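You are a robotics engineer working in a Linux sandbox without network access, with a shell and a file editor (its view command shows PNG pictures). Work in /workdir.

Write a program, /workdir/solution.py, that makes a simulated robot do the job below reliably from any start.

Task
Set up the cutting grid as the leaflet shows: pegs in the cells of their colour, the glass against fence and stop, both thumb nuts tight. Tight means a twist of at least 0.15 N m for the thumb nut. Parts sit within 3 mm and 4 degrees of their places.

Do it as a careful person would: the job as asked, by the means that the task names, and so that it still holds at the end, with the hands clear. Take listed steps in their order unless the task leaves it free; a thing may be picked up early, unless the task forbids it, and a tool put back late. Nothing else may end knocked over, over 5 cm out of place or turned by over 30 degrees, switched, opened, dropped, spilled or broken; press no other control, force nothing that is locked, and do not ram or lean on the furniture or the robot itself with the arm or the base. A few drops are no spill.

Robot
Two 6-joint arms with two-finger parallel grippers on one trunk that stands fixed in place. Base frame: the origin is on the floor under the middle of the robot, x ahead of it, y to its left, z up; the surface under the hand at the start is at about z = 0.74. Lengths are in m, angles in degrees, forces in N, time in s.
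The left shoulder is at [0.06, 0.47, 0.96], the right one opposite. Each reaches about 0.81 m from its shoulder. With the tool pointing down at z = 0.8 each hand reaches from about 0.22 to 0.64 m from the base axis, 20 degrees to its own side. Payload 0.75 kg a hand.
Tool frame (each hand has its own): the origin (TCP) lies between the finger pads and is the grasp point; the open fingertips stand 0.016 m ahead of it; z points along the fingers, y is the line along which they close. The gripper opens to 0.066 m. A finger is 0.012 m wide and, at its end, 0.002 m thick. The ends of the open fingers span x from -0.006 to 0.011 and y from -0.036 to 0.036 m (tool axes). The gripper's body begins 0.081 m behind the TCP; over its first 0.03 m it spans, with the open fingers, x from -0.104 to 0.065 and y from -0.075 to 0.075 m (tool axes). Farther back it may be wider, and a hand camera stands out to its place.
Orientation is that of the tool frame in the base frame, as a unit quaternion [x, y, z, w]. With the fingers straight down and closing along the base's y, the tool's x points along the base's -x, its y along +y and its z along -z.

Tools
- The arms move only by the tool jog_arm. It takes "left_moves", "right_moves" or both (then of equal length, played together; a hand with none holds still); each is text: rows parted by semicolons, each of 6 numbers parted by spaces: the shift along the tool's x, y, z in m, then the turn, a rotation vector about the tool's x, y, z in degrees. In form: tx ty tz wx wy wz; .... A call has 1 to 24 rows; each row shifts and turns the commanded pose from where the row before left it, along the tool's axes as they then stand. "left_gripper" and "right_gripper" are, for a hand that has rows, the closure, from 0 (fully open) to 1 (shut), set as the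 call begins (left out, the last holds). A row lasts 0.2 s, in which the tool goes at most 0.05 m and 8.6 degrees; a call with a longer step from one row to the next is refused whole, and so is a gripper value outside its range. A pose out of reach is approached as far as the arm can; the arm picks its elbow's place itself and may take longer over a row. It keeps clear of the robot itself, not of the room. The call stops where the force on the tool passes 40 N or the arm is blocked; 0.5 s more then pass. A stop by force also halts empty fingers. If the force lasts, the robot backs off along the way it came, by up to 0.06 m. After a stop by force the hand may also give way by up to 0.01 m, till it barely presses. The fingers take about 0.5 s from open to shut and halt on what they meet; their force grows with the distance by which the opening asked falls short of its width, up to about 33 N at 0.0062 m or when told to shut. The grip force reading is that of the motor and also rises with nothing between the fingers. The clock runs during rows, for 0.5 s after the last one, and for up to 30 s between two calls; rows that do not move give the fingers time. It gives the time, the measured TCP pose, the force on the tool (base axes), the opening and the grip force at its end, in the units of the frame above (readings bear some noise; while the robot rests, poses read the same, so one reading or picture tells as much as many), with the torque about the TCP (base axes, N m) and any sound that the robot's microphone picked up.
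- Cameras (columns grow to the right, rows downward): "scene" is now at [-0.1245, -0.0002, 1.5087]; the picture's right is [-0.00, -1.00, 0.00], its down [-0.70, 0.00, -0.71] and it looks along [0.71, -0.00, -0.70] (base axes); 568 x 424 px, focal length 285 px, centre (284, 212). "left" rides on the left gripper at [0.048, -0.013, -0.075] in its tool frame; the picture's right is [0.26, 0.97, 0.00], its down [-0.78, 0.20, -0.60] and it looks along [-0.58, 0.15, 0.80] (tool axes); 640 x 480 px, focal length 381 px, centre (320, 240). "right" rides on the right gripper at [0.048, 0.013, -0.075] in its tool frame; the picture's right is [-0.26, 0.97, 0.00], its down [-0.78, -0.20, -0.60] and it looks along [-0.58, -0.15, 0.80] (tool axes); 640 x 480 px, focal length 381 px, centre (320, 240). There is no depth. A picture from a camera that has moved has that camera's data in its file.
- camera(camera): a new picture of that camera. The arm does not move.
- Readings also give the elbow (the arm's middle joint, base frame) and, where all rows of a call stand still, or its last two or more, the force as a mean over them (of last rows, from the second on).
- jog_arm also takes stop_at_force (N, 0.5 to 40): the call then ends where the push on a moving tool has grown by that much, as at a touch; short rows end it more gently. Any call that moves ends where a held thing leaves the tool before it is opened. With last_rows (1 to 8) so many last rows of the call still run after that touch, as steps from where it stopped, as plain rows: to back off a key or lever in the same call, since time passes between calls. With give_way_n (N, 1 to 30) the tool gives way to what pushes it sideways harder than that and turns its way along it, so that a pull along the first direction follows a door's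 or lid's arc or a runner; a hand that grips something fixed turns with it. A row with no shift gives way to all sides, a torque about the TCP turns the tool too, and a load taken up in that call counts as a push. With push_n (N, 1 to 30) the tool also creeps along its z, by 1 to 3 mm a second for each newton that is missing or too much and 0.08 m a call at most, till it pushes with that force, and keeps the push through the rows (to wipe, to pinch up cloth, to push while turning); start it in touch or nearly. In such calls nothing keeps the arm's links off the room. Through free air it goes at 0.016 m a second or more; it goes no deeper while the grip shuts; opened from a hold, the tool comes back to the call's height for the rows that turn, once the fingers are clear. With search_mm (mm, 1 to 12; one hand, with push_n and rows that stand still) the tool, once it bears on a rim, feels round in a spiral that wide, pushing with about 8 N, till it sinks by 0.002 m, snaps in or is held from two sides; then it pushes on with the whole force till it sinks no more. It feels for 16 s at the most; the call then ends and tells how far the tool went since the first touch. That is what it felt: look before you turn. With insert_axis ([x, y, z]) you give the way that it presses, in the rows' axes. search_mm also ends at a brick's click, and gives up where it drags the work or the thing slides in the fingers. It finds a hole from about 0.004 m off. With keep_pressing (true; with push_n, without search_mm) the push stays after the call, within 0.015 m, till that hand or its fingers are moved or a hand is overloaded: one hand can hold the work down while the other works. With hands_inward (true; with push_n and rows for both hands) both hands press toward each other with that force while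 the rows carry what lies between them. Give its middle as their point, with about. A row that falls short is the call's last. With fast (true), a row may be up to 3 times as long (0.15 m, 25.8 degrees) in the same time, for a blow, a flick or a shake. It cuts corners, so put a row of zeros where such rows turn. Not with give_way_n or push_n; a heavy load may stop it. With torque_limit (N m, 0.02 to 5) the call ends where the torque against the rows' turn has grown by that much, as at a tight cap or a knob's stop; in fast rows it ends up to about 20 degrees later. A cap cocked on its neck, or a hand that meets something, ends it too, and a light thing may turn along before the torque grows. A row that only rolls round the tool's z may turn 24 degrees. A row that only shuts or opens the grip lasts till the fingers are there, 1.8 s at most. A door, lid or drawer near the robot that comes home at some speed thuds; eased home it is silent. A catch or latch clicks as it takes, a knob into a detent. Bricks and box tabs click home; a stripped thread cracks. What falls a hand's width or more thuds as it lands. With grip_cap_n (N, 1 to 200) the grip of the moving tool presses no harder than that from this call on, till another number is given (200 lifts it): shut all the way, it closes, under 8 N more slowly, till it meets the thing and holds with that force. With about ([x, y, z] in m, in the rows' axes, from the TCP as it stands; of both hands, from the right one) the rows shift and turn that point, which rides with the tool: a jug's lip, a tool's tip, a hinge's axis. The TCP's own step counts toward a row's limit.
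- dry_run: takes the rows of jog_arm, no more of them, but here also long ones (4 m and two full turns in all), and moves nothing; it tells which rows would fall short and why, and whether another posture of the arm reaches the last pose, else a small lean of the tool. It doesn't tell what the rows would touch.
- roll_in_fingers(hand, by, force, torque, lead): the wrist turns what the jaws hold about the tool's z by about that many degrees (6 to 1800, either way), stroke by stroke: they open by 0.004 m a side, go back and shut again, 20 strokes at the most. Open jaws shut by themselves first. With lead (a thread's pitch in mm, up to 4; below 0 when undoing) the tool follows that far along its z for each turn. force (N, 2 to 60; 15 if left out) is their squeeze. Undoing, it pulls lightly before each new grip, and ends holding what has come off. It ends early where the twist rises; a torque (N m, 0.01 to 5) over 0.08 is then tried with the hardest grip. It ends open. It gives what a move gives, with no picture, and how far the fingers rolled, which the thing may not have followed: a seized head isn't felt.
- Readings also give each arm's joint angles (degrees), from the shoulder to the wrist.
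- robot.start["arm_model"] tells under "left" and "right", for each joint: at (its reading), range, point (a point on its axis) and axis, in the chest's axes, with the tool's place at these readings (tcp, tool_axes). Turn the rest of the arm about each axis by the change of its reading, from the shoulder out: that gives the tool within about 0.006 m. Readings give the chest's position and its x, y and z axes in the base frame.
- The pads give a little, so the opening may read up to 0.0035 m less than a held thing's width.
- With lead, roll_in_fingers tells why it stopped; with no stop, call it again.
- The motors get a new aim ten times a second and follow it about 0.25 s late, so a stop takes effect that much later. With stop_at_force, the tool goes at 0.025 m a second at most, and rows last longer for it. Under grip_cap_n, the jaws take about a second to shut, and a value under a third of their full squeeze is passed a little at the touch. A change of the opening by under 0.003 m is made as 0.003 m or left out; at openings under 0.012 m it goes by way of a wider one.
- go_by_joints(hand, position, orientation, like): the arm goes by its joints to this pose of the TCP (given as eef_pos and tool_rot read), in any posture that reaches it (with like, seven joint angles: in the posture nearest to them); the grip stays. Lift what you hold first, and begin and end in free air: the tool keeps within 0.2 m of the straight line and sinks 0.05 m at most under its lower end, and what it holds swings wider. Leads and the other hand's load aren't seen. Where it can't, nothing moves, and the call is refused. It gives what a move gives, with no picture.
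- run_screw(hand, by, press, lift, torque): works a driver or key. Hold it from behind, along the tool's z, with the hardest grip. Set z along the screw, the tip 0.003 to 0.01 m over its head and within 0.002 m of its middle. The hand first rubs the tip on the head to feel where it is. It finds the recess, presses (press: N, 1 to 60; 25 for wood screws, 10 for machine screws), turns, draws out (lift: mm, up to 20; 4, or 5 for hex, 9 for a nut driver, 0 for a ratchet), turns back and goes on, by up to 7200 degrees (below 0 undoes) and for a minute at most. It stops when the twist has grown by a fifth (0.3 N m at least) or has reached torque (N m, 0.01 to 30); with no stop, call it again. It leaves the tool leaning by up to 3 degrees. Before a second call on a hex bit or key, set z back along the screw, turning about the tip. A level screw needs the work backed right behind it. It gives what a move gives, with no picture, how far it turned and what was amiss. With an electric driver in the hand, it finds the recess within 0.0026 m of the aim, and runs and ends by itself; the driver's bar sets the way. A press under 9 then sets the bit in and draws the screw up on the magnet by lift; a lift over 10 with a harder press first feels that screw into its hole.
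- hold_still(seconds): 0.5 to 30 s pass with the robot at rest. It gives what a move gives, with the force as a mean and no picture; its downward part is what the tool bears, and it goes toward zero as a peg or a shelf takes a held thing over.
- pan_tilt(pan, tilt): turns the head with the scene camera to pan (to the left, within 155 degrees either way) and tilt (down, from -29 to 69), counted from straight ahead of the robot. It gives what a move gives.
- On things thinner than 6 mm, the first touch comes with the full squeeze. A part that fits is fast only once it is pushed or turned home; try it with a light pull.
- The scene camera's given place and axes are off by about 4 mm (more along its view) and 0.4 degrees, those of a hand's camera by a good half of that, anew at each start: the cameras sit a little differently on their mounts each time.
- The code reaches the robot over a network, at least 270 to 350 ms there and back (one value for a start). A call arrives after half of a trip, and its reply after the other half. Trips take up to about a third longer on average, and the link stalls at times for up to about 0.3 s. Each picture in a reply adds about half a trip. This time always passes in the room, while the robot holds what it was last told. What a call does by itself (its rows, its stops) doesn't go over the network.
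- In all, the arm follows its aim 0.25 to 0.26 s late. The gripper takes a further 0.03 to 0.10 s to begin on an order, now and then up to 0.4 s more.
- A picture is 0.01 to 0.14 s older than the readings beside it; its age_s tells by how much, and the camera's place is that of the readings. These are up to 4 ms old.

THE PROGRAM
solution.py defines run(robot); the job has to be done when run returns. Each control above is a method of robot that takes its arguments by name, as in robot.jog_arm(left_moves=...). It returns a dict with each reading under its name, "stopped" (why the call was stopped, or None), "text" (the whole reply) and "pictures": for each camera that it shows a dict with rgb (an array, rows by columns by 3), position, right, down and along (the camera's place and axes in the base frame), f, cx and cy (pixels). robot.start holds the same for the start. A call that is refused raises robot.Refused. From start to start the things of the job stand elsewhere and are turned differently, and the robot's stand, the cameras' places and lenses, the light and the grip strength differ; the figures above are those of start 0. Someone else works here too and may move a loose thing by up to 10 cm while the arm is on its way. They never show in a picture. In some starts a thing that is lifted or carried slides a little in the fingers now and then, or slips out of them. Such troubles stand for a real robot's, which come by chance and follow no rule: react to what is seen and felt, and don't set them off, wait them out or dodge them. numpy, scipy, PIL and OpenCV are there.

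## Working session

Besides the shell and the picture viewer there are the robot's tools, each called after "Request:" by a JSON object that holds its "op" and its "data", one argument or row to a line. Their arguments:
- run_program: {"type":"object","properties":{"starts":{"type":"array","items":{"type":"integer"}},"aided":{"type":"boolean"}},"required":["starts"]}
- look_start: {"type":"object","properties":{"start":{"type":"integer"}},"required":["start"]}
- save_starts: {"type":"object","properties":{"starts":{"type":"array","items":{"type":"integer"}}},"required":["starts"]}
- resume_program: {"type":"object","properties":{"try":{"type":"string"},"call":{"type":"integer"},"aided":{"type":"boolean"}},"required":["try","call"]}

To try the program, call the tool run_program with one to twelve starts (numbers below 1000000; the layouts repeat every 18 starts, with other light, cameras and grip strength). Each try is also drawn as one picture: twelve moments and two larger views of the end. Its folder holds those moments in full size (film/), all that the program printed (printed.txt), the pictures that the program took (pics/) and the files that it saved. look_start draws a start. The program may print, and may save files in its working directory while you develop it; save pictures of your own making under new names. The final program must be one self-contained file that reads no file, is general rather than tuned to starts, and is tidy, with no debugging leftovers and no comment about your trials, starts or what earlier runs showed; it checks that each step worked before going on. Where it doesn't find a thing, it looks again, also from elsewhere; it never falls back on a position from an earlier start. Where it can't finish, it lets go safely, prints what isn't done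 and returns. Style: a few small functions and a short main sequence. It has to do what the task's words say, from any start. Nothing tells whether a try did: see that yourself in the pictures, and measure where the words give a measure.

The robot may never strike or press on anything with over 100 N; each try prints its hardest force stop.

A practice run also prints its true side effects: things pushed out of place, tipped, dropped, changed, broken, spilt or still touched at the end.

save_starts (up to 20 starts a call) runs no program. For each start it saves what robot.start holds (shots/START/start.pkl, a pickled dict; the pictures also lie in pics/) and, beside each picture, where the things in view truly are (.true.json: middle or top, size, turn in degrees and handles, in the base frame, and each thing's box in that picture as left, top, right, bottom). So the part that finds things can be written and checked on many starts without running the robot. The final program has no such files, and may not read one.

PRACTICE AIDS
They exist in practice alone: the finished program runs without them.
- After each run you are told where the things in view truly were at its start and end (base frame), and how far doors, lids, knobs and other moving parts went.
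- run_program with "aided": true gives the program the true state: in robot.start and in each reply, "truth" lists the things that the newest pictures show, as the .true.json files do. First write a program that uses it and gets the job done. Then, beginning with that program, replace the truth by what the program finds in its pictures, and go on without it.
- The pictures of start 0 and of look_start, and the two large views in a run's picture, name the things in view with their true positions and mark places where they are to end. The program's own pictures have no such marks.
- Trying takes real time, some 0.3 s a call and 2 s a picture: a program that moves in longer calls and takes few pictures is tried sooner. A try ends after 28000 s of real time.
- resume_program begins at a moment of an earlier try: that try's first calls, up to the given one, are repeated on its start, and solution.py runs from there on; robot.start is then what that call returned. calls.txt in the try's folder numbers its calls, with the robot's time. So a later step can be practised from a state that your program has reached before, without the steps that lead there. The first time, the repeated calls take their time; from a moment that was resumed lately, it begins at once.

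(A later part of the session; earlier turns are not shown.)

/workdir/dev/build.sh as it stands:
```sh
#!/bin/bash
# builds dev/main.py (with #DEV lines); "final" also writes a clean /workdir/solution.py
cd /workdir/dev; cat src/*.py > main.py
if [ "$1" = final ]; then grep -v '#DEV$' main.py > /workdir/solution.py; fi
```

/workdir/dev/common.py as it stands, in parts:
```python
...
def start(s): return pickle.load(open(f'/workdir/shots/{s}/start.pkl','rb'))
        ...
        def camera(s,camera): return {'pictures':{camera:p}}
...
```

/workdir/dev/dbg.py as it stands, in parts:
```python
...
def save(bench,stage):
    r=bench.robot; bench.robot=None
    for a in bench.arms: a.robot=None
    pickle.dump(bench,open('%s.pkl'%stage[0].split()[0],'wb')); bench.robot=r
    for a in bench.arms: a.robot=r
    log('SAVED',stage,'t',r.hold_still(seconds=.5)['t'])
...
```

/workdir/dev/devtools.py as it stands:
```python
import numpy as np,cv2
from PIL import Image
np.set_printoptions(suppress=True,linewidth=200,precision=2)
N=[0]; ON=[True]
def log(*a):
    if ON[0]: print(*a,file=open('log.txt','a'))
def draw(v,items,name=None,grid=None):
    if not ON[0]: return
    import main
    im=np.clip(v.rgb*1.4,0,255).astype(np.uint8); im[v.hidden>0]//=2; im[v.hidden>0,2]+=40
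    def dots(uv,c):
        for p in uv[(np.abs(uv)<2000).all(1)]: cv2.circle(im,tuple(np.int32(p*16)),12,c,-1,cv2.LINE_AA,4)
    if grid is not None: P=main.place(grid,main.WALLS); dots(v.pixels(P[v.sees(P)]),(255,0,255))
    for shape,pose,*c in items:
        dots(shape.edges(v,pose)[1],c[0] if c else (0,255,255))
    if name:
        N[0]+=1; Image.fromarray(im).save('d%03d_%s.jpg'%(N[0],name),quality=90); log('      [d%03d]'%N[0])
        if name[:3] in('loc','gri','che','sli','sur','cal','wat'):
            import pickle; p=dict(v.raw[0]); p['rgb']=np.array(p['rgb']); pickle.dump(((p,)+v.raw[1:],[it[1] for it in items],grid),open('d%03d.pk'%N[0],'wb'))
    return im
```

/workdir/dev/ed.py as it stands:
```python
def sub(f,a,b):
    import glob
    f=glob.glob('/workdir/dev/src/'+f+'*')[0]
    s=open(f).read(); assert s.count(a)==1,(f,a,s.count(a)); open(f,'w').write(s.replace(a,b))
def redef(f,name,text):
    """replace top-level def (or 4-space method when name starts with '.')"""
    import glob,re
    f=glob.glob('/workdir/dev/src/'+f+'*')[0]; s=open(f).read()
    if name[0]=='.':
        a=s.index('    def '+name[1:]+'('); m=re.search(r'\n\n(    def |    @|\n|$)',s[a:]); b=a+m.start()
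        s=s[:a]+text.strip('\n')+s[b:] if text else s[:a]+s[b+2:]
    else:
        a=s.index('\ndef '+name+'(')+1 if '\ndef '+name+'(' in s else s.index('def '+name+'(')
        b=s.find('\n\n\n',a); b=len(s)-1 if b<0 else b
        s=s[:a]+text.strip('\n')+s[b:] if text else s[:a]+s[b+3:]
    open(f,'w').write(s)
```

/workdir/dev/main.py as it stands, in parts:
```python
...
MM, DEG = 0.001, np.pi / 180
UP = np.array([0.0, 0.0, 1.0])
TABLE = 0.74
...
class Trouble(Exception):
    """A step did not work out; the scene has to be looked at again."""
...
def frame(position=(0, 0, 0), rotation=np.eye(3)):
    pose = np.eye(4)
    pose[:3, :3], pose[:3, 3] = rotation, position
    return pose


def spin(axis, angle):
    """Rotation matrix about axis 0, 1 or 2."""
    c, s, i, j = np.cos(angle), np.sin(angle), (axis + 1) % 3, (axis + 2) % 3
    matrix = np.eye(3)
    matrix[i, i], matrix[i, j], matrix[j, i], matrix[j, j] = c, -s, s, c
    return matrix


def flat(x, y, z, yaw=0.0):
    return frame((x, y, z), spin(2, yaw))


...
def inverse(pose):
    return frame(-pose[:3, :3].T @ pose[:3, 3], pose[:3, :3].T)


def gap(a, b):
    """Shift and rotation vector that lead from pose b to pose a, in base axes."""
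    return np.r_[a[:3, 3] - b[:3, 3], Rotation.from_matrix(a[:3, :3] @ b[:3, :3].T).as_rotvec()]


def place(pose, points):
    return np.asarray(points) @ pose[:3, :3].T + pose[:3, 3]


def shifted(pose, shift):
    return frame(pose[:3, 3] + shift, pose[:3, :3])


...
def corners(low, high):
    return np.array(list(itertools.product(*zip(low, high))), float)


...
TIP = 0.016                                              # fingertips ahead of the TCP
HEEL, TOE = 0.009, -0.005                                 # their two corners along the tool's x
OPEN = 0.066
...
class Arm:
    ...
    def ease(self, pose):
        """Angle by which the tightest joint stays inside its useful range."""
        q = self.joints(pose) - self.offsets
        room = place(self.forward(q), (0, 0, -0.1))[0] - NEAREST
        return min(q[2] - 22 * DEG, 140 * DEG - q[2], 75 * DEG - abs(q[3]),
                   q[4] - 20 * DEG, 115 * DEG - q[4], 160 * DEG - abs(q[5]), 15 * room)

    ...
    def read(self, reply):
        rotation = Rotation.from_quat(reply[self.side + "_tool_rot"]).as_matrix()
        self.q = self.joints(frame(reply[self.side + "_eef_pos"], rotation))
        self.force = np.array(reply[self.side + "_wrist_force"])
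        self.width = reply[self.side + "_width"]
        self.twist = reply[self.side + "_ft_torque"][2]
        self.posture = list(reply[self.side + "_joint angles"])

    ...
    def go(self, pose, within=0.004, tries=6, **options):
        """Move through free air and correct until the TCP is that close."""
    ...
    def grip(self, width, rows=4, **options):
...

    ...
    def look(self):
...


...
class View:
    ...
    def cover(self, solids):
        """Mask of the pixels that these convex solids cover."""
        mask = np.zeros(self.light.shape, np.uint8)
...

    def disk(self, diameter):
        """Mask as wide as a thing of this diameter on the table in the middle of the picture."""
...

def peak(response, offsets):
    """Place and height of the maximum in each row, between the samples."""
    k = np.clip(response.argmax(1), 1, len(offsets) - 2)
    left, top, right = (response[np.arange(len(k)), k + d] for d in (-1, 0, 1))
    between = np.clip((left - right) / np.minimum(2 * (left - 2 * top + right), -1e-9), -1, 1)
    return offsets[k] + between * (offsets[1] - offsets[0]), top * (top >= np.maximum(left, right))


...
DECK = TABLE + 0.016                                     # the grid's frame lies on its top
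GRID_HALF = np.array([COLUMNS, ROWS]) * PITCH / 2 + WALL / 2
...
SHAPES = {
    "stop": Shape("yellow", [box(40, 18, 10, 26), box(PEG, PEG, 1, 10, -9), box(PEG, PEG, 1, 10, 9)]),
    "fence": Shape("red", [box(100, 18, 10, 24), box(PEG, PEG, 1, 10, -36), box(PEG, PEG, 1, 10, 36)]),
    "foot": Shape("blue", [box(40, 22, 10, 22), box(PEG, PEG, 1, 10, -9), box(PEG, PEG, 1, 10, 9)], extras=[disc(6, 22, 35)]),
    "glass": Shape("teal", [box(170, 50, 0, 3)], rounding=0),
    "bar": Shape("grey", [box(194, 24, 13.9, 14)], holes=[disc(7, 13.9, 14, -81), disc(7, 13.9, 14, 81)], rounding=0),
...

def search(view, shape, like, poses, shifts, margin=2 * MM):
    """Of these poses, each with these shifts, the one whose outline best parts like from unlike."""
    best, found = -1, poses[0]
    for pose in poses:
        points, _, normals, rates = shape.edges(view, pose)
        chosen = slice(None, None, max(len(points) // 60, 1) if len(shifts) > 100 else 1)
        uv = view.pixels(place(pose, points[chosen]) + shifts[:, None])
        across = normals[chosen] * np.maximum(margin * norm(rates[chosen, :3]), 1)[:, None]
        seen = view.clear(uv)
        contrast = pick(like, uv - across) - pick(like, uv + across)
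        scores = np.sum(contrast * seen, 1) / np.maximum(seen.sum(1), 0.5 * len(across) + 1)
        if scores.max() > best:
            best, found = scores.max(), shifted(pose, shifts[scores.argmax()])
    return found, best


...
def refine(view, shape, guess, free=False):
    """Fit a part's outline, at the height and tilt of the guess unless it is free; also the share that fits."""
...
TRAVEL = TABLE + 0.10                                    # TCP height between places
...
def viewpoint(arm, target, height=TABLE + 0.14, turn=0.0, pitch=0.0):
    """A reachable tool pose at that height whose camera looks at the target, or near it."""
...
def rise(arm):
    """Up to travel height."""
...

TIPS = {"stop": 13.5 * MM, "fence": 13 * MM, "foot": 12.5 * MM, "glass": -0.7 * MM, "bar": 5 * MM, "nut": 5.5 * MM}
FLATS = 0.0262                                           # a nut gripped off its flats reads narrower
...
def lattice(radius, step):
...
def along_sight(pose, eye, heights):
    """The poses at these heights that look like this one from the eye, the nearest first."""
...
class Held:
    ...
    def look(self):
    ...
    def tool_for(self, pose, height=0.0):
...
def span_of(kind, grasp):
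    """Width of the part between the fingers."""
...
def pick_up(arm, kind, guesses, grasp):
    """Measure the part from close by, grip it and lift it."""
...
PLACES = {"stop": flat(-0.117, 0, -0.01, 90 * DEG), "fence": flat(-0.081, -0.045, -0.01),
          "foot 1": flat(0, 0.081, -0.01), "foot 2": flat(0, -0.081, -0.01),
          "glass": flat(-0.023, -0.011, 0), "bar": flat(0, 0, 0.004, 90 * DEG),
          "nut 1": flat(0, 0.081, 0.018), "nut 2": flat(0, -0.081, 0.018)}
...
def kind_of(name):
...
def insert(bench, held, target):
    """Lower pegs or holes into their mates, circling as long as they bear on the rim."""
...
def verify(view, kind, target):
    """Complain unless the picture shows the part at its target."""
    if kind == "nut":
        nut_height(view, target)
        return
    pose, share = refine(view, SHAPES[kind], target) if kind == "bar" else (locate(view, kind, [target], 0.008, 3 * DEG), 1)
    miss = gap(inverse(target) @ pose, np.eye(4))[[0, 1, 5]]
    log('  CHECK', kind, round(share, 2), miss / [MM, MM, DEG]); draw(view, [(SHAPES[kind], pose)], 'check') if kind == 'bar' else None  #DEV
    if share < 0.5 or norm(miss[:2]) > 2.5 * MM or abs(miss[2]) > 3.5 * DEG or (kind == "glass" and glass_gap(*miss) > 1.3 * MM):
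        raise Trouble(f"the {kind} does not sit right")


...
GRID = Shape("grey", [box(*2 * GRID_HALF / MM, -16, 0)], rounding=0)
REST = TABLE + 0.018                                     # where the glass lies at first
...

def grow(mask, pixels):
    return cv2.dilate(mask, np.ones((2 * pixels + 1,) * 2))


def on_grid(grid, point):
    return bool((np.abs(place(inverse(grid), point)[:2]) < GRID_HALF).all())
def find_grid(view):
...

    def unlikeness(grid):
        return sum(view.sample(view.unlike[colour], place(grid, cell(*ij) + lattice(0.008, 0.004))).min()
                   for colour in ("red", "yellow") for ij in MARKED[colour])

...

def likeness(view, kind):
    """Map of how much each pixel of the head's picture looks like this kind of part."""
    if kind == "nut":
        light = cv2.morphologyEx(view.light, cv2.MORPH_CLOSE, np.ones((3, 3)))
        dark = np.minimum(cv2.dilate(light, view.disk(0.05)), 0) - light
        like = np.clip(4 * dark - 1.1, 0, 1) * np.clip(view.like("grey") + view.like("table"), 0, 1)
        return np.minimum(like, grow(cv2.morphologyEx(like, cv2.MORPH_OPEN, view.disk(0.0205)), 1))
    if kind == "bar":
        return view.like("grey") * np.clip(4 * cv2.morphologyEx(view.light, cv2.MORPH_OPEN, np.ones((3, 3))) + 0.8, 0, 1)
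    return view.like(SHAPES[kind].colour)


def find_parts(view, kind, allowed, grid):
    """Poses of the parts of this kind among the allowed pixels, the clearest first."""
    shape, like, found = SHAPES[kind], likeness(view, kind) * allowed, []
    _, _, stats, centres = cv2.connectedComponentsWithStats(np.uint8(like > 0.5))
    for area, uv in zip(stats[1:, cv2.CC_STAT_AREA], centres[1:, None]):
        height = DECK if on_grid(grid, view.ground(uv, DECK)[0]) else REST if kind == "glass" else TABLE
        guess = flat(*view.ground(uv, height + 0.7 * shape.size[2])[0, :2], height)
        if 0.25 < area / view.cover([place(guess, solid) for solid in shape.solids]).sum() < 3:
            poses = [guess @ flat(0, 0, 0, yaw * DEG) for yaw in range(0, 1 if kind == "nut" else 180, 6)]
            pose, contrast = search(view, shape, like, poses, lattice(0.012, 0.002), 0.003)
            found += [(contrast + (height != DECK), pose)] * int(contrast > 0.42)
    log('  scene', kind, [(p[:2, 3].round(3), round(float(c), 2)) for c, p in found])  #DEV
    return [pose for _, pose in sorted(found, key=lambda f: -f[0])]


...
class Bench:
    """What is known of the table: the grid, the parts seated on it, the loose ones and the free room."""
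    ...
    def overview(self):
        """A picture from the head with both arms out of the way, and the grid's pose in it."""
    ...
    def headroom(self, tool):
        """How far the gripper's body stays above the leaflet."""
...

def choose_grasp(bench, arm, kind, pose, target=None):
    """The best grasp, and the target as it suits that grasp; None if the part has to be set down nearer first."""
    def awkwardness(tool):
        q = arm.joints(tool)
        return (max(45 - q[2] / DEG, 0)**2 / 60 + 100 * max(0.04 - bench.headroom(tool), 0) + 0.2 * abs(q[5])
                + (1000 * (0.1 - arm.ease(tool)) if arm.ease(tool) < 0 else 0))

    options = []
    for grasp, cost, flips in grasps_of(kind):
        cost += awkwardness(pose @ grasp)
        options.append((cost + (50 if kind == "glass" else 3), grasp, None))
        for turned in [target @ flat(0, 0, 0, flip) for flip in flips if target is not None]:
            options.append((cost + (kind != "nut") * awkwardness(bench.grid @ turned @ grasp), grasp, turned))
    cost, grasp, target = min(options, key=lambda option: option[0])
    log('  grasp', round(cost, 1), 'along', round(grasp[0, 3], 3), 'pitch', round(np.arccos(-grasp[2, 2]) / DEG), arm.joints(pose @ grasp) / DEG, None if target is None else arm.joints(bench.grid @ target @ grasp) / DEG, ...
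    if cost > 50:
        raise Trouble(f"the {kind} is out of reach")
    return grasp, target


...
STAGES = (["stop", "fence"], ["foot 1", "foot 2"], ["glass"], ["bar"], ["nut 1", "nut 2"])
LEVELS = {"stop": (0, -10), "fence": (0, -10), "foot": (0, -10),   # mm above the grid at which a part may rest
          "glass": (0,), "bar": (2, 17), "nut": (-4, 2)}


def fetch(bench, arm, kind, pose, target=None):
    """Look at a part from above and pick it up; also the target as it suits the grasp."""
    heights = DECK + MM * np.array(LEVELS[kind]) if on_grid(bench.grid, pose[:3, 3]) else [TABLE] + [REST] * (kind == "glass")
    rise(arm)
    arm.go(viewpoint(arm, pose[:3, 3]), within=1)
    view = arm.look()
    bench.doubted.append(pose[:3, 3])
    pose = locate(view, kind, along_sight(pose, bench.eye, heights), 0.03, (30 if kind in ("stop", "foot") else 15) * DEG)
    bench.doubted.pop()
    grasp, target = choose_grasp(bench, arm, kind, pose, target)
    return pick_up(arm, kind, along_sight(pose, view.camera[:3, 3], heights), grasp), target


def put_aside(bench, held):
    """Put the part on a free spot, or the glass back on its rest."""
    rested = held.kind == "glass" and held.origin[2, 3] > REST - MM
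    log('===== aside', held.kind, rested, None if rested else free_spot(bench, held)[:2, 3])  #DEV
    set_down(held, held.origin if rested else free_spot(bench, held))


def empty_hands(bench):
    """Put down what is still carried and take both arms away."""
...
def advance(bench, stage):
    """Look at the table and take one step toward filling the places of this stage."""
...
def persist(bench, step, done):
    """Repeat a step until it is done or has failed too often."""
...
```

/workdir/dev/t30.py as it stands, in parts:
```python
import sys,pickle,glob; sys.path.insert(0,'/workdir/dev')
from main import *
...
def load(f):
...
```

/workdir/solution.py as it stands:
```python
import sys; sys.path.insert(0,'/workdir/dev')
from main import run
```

```bash
cd /workdir/dev; cat > /tmp/x.py <<'E'
from ed import *
redef('j','likeness','')
sub('e','''def search(view''','''def likeness(view, kind):
    """Map of how much each pixel looks like this kind of part: the grey ones differ from the grid in brightness."""
    if kind == "nut":
        light = cv2.morphologyEx(view.light, cv2.MORPH_CLOSE, np.ones((3, 3)))
        dark = np.minimum(cv2.dilate(light, view.disk(0.05)), 0) - light
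        like = np.clip(4 * dark - 1.1, 0, 1) * np.clip(view.like("grey") + view.like("table"), 0, 1)
        return np.minimum(like, grow(cv2.morphologyEx(like, cv2.MORPH_OPEN, view.disk(0.0205)), 1))
    if kind == "bar":
        light = cv2.morphologyEx(view.light, cv2.MORPH_OPEN, np.ones((3, 3)))
        return view.like("grey") * np.clip(4 * light + 0.8, 0, 1)
    return view.like(SHAPES[kind].colour)


def search(view''')
redef('j','grow','')
sub('c','''def peak(''','''def grow(mask, pixels):
    return cv2.dilate(mask, np.ones((2 * pixels + 1,) * 2))


def peak(''')
redef('j','on_grid','''
def on_grid(grid, point, margin=0.0):
    return bool((np.abs(place(inverse(grid), point)[:2]) < GRID_HALF + margin).all())
''')
redef('g','locate','''
def locate(view, kind, guesses, radius, turn, loose=True):
    """Pose of a part near one of these guesses. A loose one may lie at another height, or aslant."""
    like, fits = (view.like(SHAPES[kind].colour) + likeness(view, kind)) / 2, []
    for guess in guesses:
        shape = SHAPES[kind].body if TABLE + 0.003 < guess[2, 3] < DECK - 0.005 else SHAPES[kind]
        poses = [guess @ flat(0, 0, 0, a * turn) for a in np.linspace(-1, 1, 7 + 6 * int(turn > 20 * DEG))]
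        pose, _ = refine(view, shape, search(view, shape, like, poses, lattice(radius, radius / 12))[0])
        pose, _ = search(view, shape, like, [pose], np.outer(np.linspace(-0.25, 0.25, 91) * shape.size[0], pose[:3, 0]))
        for free in (False, True)[:1 + (loose and kind in DOUBT)]:
            pose, share = refine(view, shape, pose, free)
            contrast = search(view, shape, like, [pose], np.zeros((1, 3)))[1]
            fits.append((share + contrast - free * DOUBT.get(kind, 0), share, contrast, pose))
    _, share, contrast, pose = max(fits, key=lambda fit: fit[0])
    log('  locate', kind, round(contrast, 2), round(share, 2), gap(pose, guesses[0]) / UNITS, 'z', round((pose[2, 3] - TABLE) / MM, 1)); draw(view, [(shape, pose)], 'loc_' + kind)  #DEV
    if contrast < 0.3 or share < 0.4:
        raise Trouble(f"the {kind} is not where it was seen")
    return pose
''')
sub('g','''UNITS =''','''DOUBT = {"fence": 0.2, "glass": -0.03, "bar": -0.03}     # by how much a fit with free height and tilt has to be better
UNITS =''')
sub('i','''(locate(view, kind, [target], 0.008, 3 * DEG), 1)''','''(locate(view, kind, [target], 0.008, 3 * DEG, loose=False), 1)''')
sub('k','''def choose_grasp(''','''def crowding(bench, tool, width):
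    """How far the fingertips, opened around this width, would reach into the grid and the parts on it."""
    tips = place(inverse(bench.grid) @ tool, corners((TOE, -width / 2 - 0.009, TIP), (HEEL, width / 2 + 0.009, TIP)))
    solids = GRID.solids + [place(inverse(bench.grid), solid) for solid in bench.solids()]
    return sum(max(np.minimum(s.max(0) - tips, tips - s.min(0) + UP).min(1).max() + 0.002, 0) for s in solids)


def choose_grasp(''')
sub('k','''        cost += awkwardness(pose @ grasp)
''','''        cost += awkwardness(pose @ grasp) + min(crowding(bench, pose @ grasp, span_of(kind, grasp)) / MM, 20)
''')
redef('k','resting_heights','') if 0 else None
redef('k','fetch','''
def fetch(bench, arm, kind, pose, target=None):
    """Look at a part from above and pick it up; also the target as it suits the grasp."""
    heights = [] if on_grid(bench.grid, pose[:3, 3]) else [TABLE] + [REST] * (kind == "glass")
    if on_grid(bench.grid, pose[:3, 3], SHAPES[kind].size[0] / 2 - 0.014):
        heights += [DECK + level * MM for level in LEVELS[kind]]
    rise(arm)
    arm.go(viewpoint(arm, pose[:3, 3]), within=1)
    view = arm.look()
    bench.doubted.append(pose[:3, 3])
    pose = locate(view, kind, along_sight(pose, bench.eye, heights), 0.03, (30 if kind in ("stop", "foot") else 15) * DEG)
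    bench.doubted.pop()
    grasp, target = choose_grasp(bench, arm, kind, pose, target)
    if kind == "glass" and (pose @ grasp)[2, 3] - TIP > (DECK if on_grid(bench.grid, (pose @ grasp)[:3, 3], 0.03) else TABLE) + 0.008:
        grasp = shifted(grasp, -0.002 * UP)
    return pick_up(arm, kind, along_sight(pose, view.camera[:3, 3], [pose[2, 3]] + heights * (kind not in ("glass", "bar"))), grasp), target
''')
sub('k','''"glass": (0,), "bar"''','''"glass": (0, 16), "bar"''')
sub('k','''    """Put the part on a free spot, or the glass back on its rest."""
    rested = held.kind == "glass" and held.origin[2, 3] > REST - MM''','''    """Put the part on a free spot, or the glass back where it lay flat."""
    rested = held.kind == "glass" and held.origin[2, 2] > np.cos(2.5 * DEG)''')
sub('g','"glass": -0.7 * MM','"glass": -0.3 * MM')
E
PYTHONPATH=. python /tmp/x.py; ./build.sh
cat > t53.py <<'E'
import sys,glob,re,time; sys.path.insert(0,'/workdir/dev')
from t30 import *
import main
R={}
main.log=lambda *a: R.__setitem__('l',a)
for kind in sys.argv[1:]:
  rows=[]
  for f in sorted(glob.glob('/workdir/runs/056_start*/d*_loc_%s.jpg'%kind)):
    v,(p,),_=load(f[:f.index('_loc')]+'.pk'); t=time.time()
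    hi=v.tool[2,3]>.85
    try: q=locate(v,kind,[p@flat(.004,-.003,0,2*DEG)],.03 if hi else .008,(15 if hi else 3)*DEG)
    except Trouble: q=None
    c,s,g=R['l'][2:5]
    if q is not None: g=gap(inverse(p)@q,np.eye(4))/UNITS
    rows.append((c,s,*abs(g),hi,time.time()-t))
    if q is None or c<.55 or abs(g[:3]).max()>4 : print(f[14:],c,s,g,int(hi))
  X=np.array(rows)
  for hi in (1,0): r=X[X[:,-2]==hi]; print(kind,hi,len(r),np.median(r,0),np.quantile(r,.9,0)[2:8])
E
python t53.py bar nut fence glass 2>&1 | grep -v start103/d[01][019]
```

```text
056_start103/d081_loc_bar.jpg 0.62 0.94 [-3.18  4.56 13.95 -4.68 -1.16  0.45] 1
056_start103/d082_loc_bar.jpg 0.62 0.97 [-20.16   1.65  16.77  -1.51  -0.09  -1.79] 0
056_start103/d085_loc_bar.jpg 0.64 0.93 [-3.59  4.87 14.14 -4.42 -1.12  0.45] 1
056_start103/d086_loc_bar.jpg 0.62 0.98 [-20.8    1.44  17.14  -1.89  -0.12  -1.75] 0
056_start103/d089_loc_bar.jpg 0.62 0.93 [-3.17  4.4  13.67 -4.93 -1.25  0.5 ] 1
056_start103/d121_loc_bar.jpg 0.65 0.88 [-2.69  3.94 12.75 -5.47 -1.08  0.44] 1
056_start103/d122_loc_bar.jpg 0.62 0.98 [-20.53   1.31  17.01  -1.46  -0.06  -1.72] 0
bar 1 25 [0.97 0.99 1.94 1.08 3.69 2.1  1.06 0.28 1.   0.32] [ 3.33  4.79 14.07  4.9   1.22  0.49]
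bar 0 25 [0.95 1.   1.88 0.24 1.83 0.31 0.09 0.07 0.   0.32] [20.85  1.61 17.13  1.71  0.39  1.75]
056_start100/d105_loc_nut.jpg 0.35 0.88 [-0.   -0.    0.    0.    0.   -0.01] 1
056_start100/d106_loc_nut.jpg 0.42 0.88 [ 0. -0.  0. -0. -0.  0.] 0
056_start100/d126_loc_nut.jpg 0.38 0.95 [-0.   -0.02  0.    0.    0.    0.11] 0
056_start101/d082_loc_nut.jpg 0.49 0.76 [-0.    0.    0.   -0.   -0.   -0.09] 1
056_start101/d083_loc_nut.jpg 0.44 0.9 [ 0. -0.  0.  0. -0.  0.] 0
056_start101/d096_loc_nut.jpg 0.52 0.91 [-0.01 -0.    0.    0.   -0.   -0.05] 1
056_start101/d101_loc_nut.jpg 0.53 0.88 [-0.03  0.01  0.   -0.   -0.    0.15] 1
056_start101/d102_loc_nut.jpg 0.33 0.8 [ 0. -0.  0.  0. -0.  0.] 0
056_start102/d093_loc_nut.jpg 0.45 1.0 [-0. -0.  0.  0. -0. -0.] 0
056_start102/d099_loc_nut.jpg 0.5 0.91 [-0.    0.    0.   -0.    0.   -0.02] 1
056_start102/d100_loc_nut.jpg 0.45 0.96 [-0. -0.  0. -0. -0. -0.] 0
056_start102/d113_loc_nut.jpg 0.38 1.0 [-0. -0.  0. -0. -0.  0.] 0
056_start104/d082_loc_nut.jpg 0.49 0.85 [-0.01 -0.    0.    0.   -0.   -0.02] 1
056_start104/d083_loc_nut.jpg 0.44 0.88 [ 0.  0.  0.  0. -0.  0.] 0
056_start104/d090_loc_nut.jpg 0.34 0.72 [-0. -0.  0.  0. -0.  0.] 0
056_start104/d103_loc_nut.jpg 0.42 0.95 [-0.01 -0.    0.   -0.    0.    0.02] 0
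056_start106/d092_loc_nut.jpg 0.52 0.8 [ 0.   -0.    0.    0.    0.    0.03] 1
056_start106/d093_loc_nut.jpg 0.42 0.71 [-0.01 -0.01  0.   -0.   -0.   -0.23] 0
056_start106/d107_loc_nut.jpg 0.48 0.94 [ 0.    0.    0.    0.   -0.    0.01] 1
056_start106/d108_loc_nut.jpg 0.44 0.7 [-0.14  0.07  0.   -0.   -0.   -0.27] 0
056_start108/d091_loc_nut.jpg 0.48 0.96 [ 0. -0. -0.  0.  0.  0.] 0
056_start108/d105_loc_nut.jpg 0.5 0.8 [-0.   -0.    0.    0.   -0.   -0.12] 1
056_start108/d106_loc_nut.jpg 0.51 0.83 [-0. -0.  0.  0. -0.  0.] 0
056_start108/d111_loc_nut.jpg 0.46 0.98 [ 0. -0. -0.  0.  0.  0.] 0
056_start109/d044_loc_nut.jpg 0.46 0.91 [-0.  0.  0.  0.  0.  0.] 1
056_start109/d045_loc_nut.jpg 0.47 0.91 [ 0.  0.  0.  0. -0.  0.] 0
056_start109/d106_loc_nut.jpg 0.39 0.86 [-0. -0.  0. -0. -0. -0.] 0
056_start109/d125_loc_nut.jpg 0.4 0.86 [-0.  0.  0.  0.  0. -0.] 0
nut 1 21 [0.55 0.91 0.01 0.   0.   0.   0.   0.02 1.   0.32] [0.01 0.   0.   0.   0.   0.13]
nut 0 21 [0.44 0.88 0.   0.   0.   0.   0.   0.   0.   0.45] [0.01 0.01 0.   0.   0.   0.11]
056_start100/d018_loc_fence.jpg 0.0 0.0 [ -4.76 -32.79  -0.     0.     0.    -3.  ] 0
fence 1 19 [0.99 0.97 0.   0.   0.   0.   0.   0.   1.   0.29] [0.   0.   0.01 0.   0.   0.  ]
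fence 0 11 [1.   0.99 0.   0.   0.   0.   0.   0.   0.   0.25] [0. 0. 0. 0. 0. 0.]
056_start100/d088_loc_glass.jpg 0.75 0.53 [-4.48  3.29 -3.41 -3.98 -6.1  -4.39] 1
056_start101/d065_loc_glass.jpg 0.83 0.56 [ 0.04  6.9  -9.44 -0.69 -7.98 -5.72] 1
056_start108/d074_loc_glass.jpg 0.76 0.55 [-5.32  3.23 -3.81 -2.51 -7.15 -4.77] 1
glass 1 17 [1.   0.96 0.29 0.65 0.75 1.61 0.31 0.53 1.   0.3 ] [2.64 3.25 3.57 2.5  6.52 4.54]
glass 0 9 [1.   1.   1.49 0.18 1.22 0.04 0.09 0.11 0.   0.3 ] [2.07 0.53 2.22 0.13 0.21 0.48]
```

```bash
cd /workdir/dev; grep -h -B2 'CHECK glass' ../runs/056_start10[018]/log.txt | grep -E 'locate|CHECK'; python show.py 0.9 056_100:88 056_101:65,59; cat > t54.py <<'E'
import sys,glob; sys.path.insert(0,'/workdir/dev')
from t30 import *
A=[]
for f in sorted(glob.glob('/workdir/runs/05[46]_start*/d*_loc_nut.jpg')):
    v,(p,),_=load(f[:f.index('_loc')]+'.pk')
    m=cv2.erode(v.cover([place(p,SHAPES['nut'].solids[0])]),np.ones((5,5)))>0
    A.append(np.quantile(v.light[m],[.1,.5,.9]))
print('nut',np.quantile(A,[0,.1,.5,.9,1],axis=0).T)
A=[]
for f in sorted(glob.glob('/workdir/runs/05[46]_start*/d*_grid.jpg'))[::8]:
    v,_,g=load(f[:f.index('_grid')]+'.pk')
    if g is None: continue
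    m=(v.cover([place(g,GRID.solids[0])])>0)&(v.hidden==0)&(v.like('grey')>.5)
    A.append(np.quantile(v.light[m],[.1,.3,.5,.9]))
print('grid',np.quantile(A,[0,.1,.5,.9,1],axis=0).T)
E
python t54.py
```

```text
  locate glass 0.77 0.61 [ 0.76 -0.25 -0.   -0.   -0.   -0.02]
  CHECK glass 1 [ 0.24  0.76 -0.02]
  locate glass 0.77 0.67 [ 0.58  0.05  0.   -0.   -0.   -0.07]
  CHECK glass 1 [-0.03  0.58 -0.07]
  locate glass 0.77 0.72 [ 0.68 -0.11  0.    0.    0.   -0.26]
  CHECK glass 1 [ 0.14  0.68 -0.26]
nut [[-1.57 -1.39 -1.21 -0.94 -0.79]
 [-1.08 -0.88 -0.67 -0.5  -0.24]
 [-0.98 -0.79 -0.62 -0.41 -0.19]]
grid [[-1.06 -0.86 -0.68 -0.5  -0.43]
 [-0.61 -0.52 -0.4  -0.27 -0.2 ]
 [-0.37 -0.31 -0.21 -0.09  0.01]
 [ 0.39  0.46  0.58  0.74  1.12]]
```

View /workdir/dev/v.png

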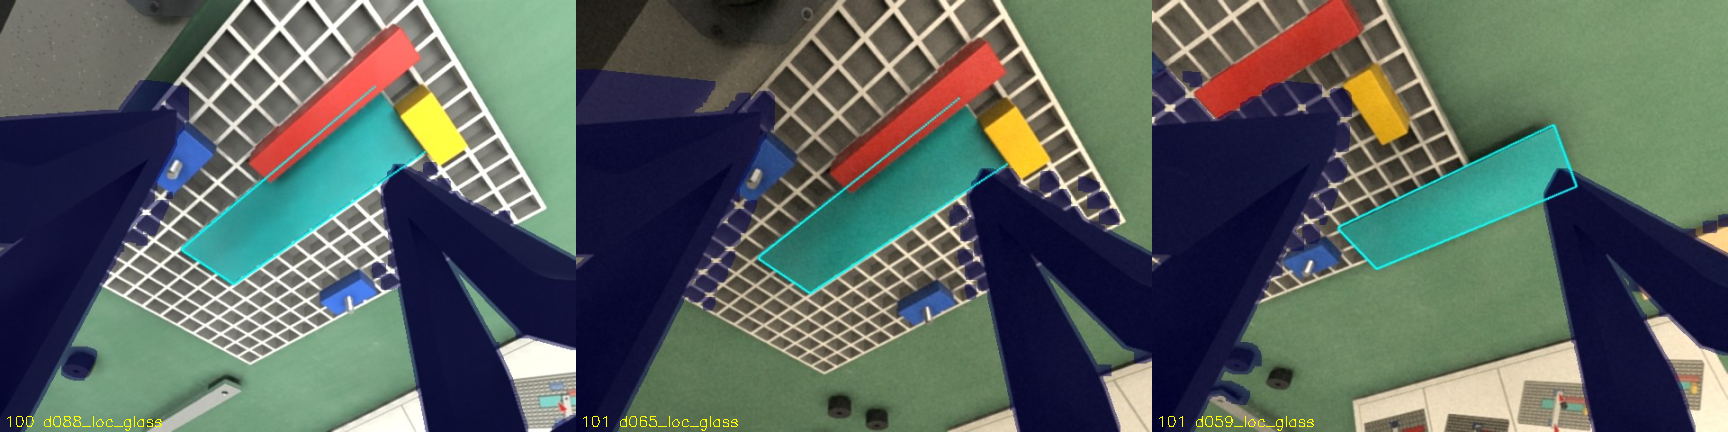

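```bash
cd /workdir/dev; cat > /tmp/x.py <<'E'
from ed import *
s=open('src/e_parts.py').read(); a=s.index('def likeness'); b=s.index('def search(view'); t=s[a:b]
open('src/e_parts.py','w').write(s[:a]+s[b:])
t=t.replace('Map of how much each pixel looks like this kind of part: the grey ones differ from the grid in brightness.',"Map of how much each pixel of a far picture looks like this kind of part.")
sub('j','def find_parts(',t+'def find_parts(')
redef('g','locate','''
def locate(view, kind, guesses, radius, turn, loose=True):
    """Pose of a part near one of these guesses. A long, loose one may lie at another height, or aslant."""
    like, fits = view.like(SHAPES[kind].colour), []
    if kind in SHADES:
        like = like * np.clip(0.55 + 3 * SHADES[kind] * (view.light + 0.1), 0.3, 1)
    for guess in guesses:
        shape = SHAPES[kind].body if TABLE + 0.003 < guess[2, 3] < DECK - 0.005 else SHAPES[kind]
        poses = [guess @ flat(0, 0, 0, a * turn) for a in np.linspace(-1, 1, 7 + 6 * int(turn > 20 * DEG))]
        pose, _ = refine(view, shape, search(view, shape, like, poses, lattice(radius, radius / 12))[0])
        pose, _ = search(view, shape, like, [pose], np.outer(np.linspace(-0.25, 0.25, 91) * shape.size[0], pose[:3, 0]))
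        for free in (False, True)[:1 + (loose and shape.size[0] > 0.05)]:
            pose, share = refine(view, shape, pose, free)
            contrast = search(view, shape, like, [pose], np.zeros((1, 3)))[1]
            trust = 0.03 if share > 0.85 and kind != "fence" else -0.2
            fits.append((share + contrast + free * trust, share, contrast, pose))
    _, share, contrast, pose = max(fits, key=lambda fit: fit[0])
    log('  locate', kind, round(contrast, 2), round(share, 2), gap(pose, guesses[0]) / UNITS, 'z', round((pose[2, 3] - TABLE) / MM, 1)); draw(view, [(shape, pose)], 'loc_' + kind)  #DEV
    if contrast < 0.25 or share < 0.4:
        raise Trouble(f"the {kind} is not where it was seen")
    return pose
''')
sub('g','''DOUBT = {"fence": 0.2, "glass": -0.03, "bar": -0.03}     # by how much a fit with free height and tilt has to be better''','''SHADES = {"bar": 1, "nut": -1}                           # grey parts that are brighter or darker than the grid''')
E
PYTHONPATH=. python /tmp/x.py; ./build.sh; python t53.py bar nut glass 2>&1 | grep -v start103/d[01][019]
cat > h1.py <<'E'
"""practice harness: drops parts on purpose on their way, to test the recovery"""
import sys; sys.path.insert(0,'/workdir/dev')
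import main, dbg, json
from main import *
PLAN=json.load(open('/workdir/dev/h1.json'))
def run(robot):
    rng=np.random.default_rng(int(abs(robot.start['left_eef_pos'][0])*1e4)+PLAN['seed']+int(robot.start['pictures']['left']['rgb'].sum())%1000)
    left=dict(PLAN['drops']); state={'drop':None,'fails':0}
    bench=Bench(robot); persist(bench,bench.calibrate,lambda: bench.grid is not None)
    approach0=main.approach
    def approach(bench,held,target):
        k=held.kind; arm=held.arm
        if state['drop']:
            log('RECOVERED',k,'fails',state['fails']); state['drop']=None
            if rng.random()<PLAN['fit']: return approach0(bench,held,target)
        if left.get(k,0)<=0 or held.__dict__.get('near'): held.near=True; return approach0(bench,held,target)
        left[k]-=1; rise(arm)
        goal=held.tool_for(bench.grid@target,max(TRAVEL-held.tool_for(bench.grid@target)[2,3],.05))
        for _ in range(100):
            side=np.array([rng.uniform(.33,.58),bench.grid[1,3]+arm.sign*rng.uniform(.2,.3),goal[2,3]])
            s=rng.uniform(.25,1); yaw=(1-s)*rng.uniform(-110,110)*DEG
            tool=frame(side+s*(goal[:3,3]-side),spin(2,yaw)@goal[:3,:3]@spin(1,rng.normal()*7*DEG)@spin(0,rng.normal()*3*DEG))
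            if arm.ease(tool)>0 and bench.headroom(tool)>.03: break
        arm.go(shifted(tool,.004*UP),within=1)
        arm.grip(min(arm.width+.008,OPEN)); arm.held=None
        state['drop']=k; state['fails']=-1
        log('DROP',k,round(s,2)); raise Trouble('test drop')
    def approach1(bench,held,target):
        r=approach(bench,held,target); held.near=True; return r
    main.approach=approach1
    for stage in STAGES[:PLAN['stages']]:
        dbg.save(bench,stage); troubles=0
        while True:
            if set(stage)<=set(bench.seated) and not bench.fitter:
                k=kind_of(bench.seated[-1])
                if left.get(k,0)<=0 or k=='nut': break
                name=bench.seated.pop(); bench.misfit=(name,bench.grid@PLACES[name],state['arm']); log('UNSEAT',name)
            try:
                f0=main.finish
                def fin(b): state['arm']=b.fitter; return f0(b)
                main.finish=fin
                try: advance(bench,stage)
                finally: main.finish=f0
            except (Trouble,ValueError,robot.Refused) as t:
                import traceback; log('TROUBLE',t,'' if isinstance(t,Trouble) else traceback.format_exc())
                state['fails']+=1; troubles+=str(t)!='test drop'
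                if state['drop'] and state['fails']>=5 or troubles>14:
                    print('STUCK',state['drop'],t); log('STUCK',state['drop']); empty_hands(bench); bench.overview(); return
    empty_hands(bench); bench.overview(); print('all recovered')
E
echo '{"seed":1,"drops":{"fence":2,"glass":4,"bar":4},"fit":0.35,"stages":4}' > h1.json
printf "import sys; sys.path.insert(0,'/workdir/dev')\nfrom h1 import run\n" > /workdir/solution.py
```

```text
056_start103/d081_loc_bar.jpg 0.63 0.94 [-3.18  4.56 13.95 -4.68 -1.16  0.45] 1
056_start103/d082_loc_bar.jpg 0.72 0.97 [-20.14   1.56  16.73  -1.94  -0.13  -1.79] 0
056_start103/d085_loc_bar.jpg 0.63 0.93 [-3.59  4.87 14.14 -4.42 -1.12  0.45] 1
056_start103/d086_loc_bar.jpg 0.72 0.98 [-20.78   1.46  17.14  -1.82  -0.11  -1.75] 0
056_start103/d089_loc_bar.jpg 0.62 0.93 [-3.17  4.4  13.67 -4.93 -1.25  0.5 ] 1
056_start103/d121_loc_bar.jpg 0.65 0.88 [-2.69  3.94 12.75 -5.47 -1.08  0.44] 1
056_start103/d122_loc_bar.jpg 0.73 0.98 [-20.53   1.34  16.98  -1.31  -0.07  -1.72] 0
bar 1 25 [0.96 0.99 1.94 1.08 3.69 2.1  1.06 0.28 1.   0.37] [ 3.33  4.79 14.07  4.9   1.22  0.49]
bar 0 25 [0.96 1.   1.88 0.24 1.83 0.31 0.1  0.07 0.   0.35] [20.85  1.58 17.13  1.8   0.39  1.75]
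056_start100/d105_loc_nut.jpg 0.53 0.88 [ 0.    0.    0.    0.   -0.   -0.01] 1
056_start101/d082_loc_nut.jpg 0.53 0.76 [-0.    0.    0.   -0.   -0.   -0.01] 1
056_start101/d096_loc_nut.jpg 0.53 0.89 [-0. -0.  0.  0. -0.  0.] 1
056_start104/d082_loc_nut.jpg 0.53 0.85 [-0. -0.  0.  0. -0.  0.] 1
056_start108/d090_loc_nut.jpg 0.52 0.91 [ 0.   -0.   -0.    0.   -0.    0.01] 1
056_start108/d105_loc_nut.jpg 0.54 0.8 [-0.   -0.    0.    0.   -0.   -0.12] 1
056_start108/d106_loc_nut.jpg 0.54 0.83 [-0. -0.  0.  0. -0.  0.] 0
056_start109/d044_loc_nut.jpg 0.54 0.91 [-0. -0.  0.  0.  0. -0.] 1
nut 1 21 [0.59 0.91 0.   0.   0.   0.   0.   0.01 1.   0.19] [0.   0.   0.   0.   0.   0.15]
nut 0 21 [0.71 0.88 0.   0.   0.   0.   0.   0.   0.   0.17] [0.   0.   0.   0.   0.   0.01]
056_start101/d065_loc_glass.jpg 0.83 0.56 [ 0.04  6.9  -9.44 -0.69 -7.98 -5.72] 1
glass 1 17 [1.   0.96 0.16 0.65 0.43 0.8  0.29 0.53 1.   0.32] [1.14 1.88 1.87 2.01 0.77 1.98]
glass 0 9 [1.   1.   1.49 0.18 1.22 0.04 0.09 0.11 0.   0.32] [2.07 0.53 2.22 0.13 0.21 0.48]
```

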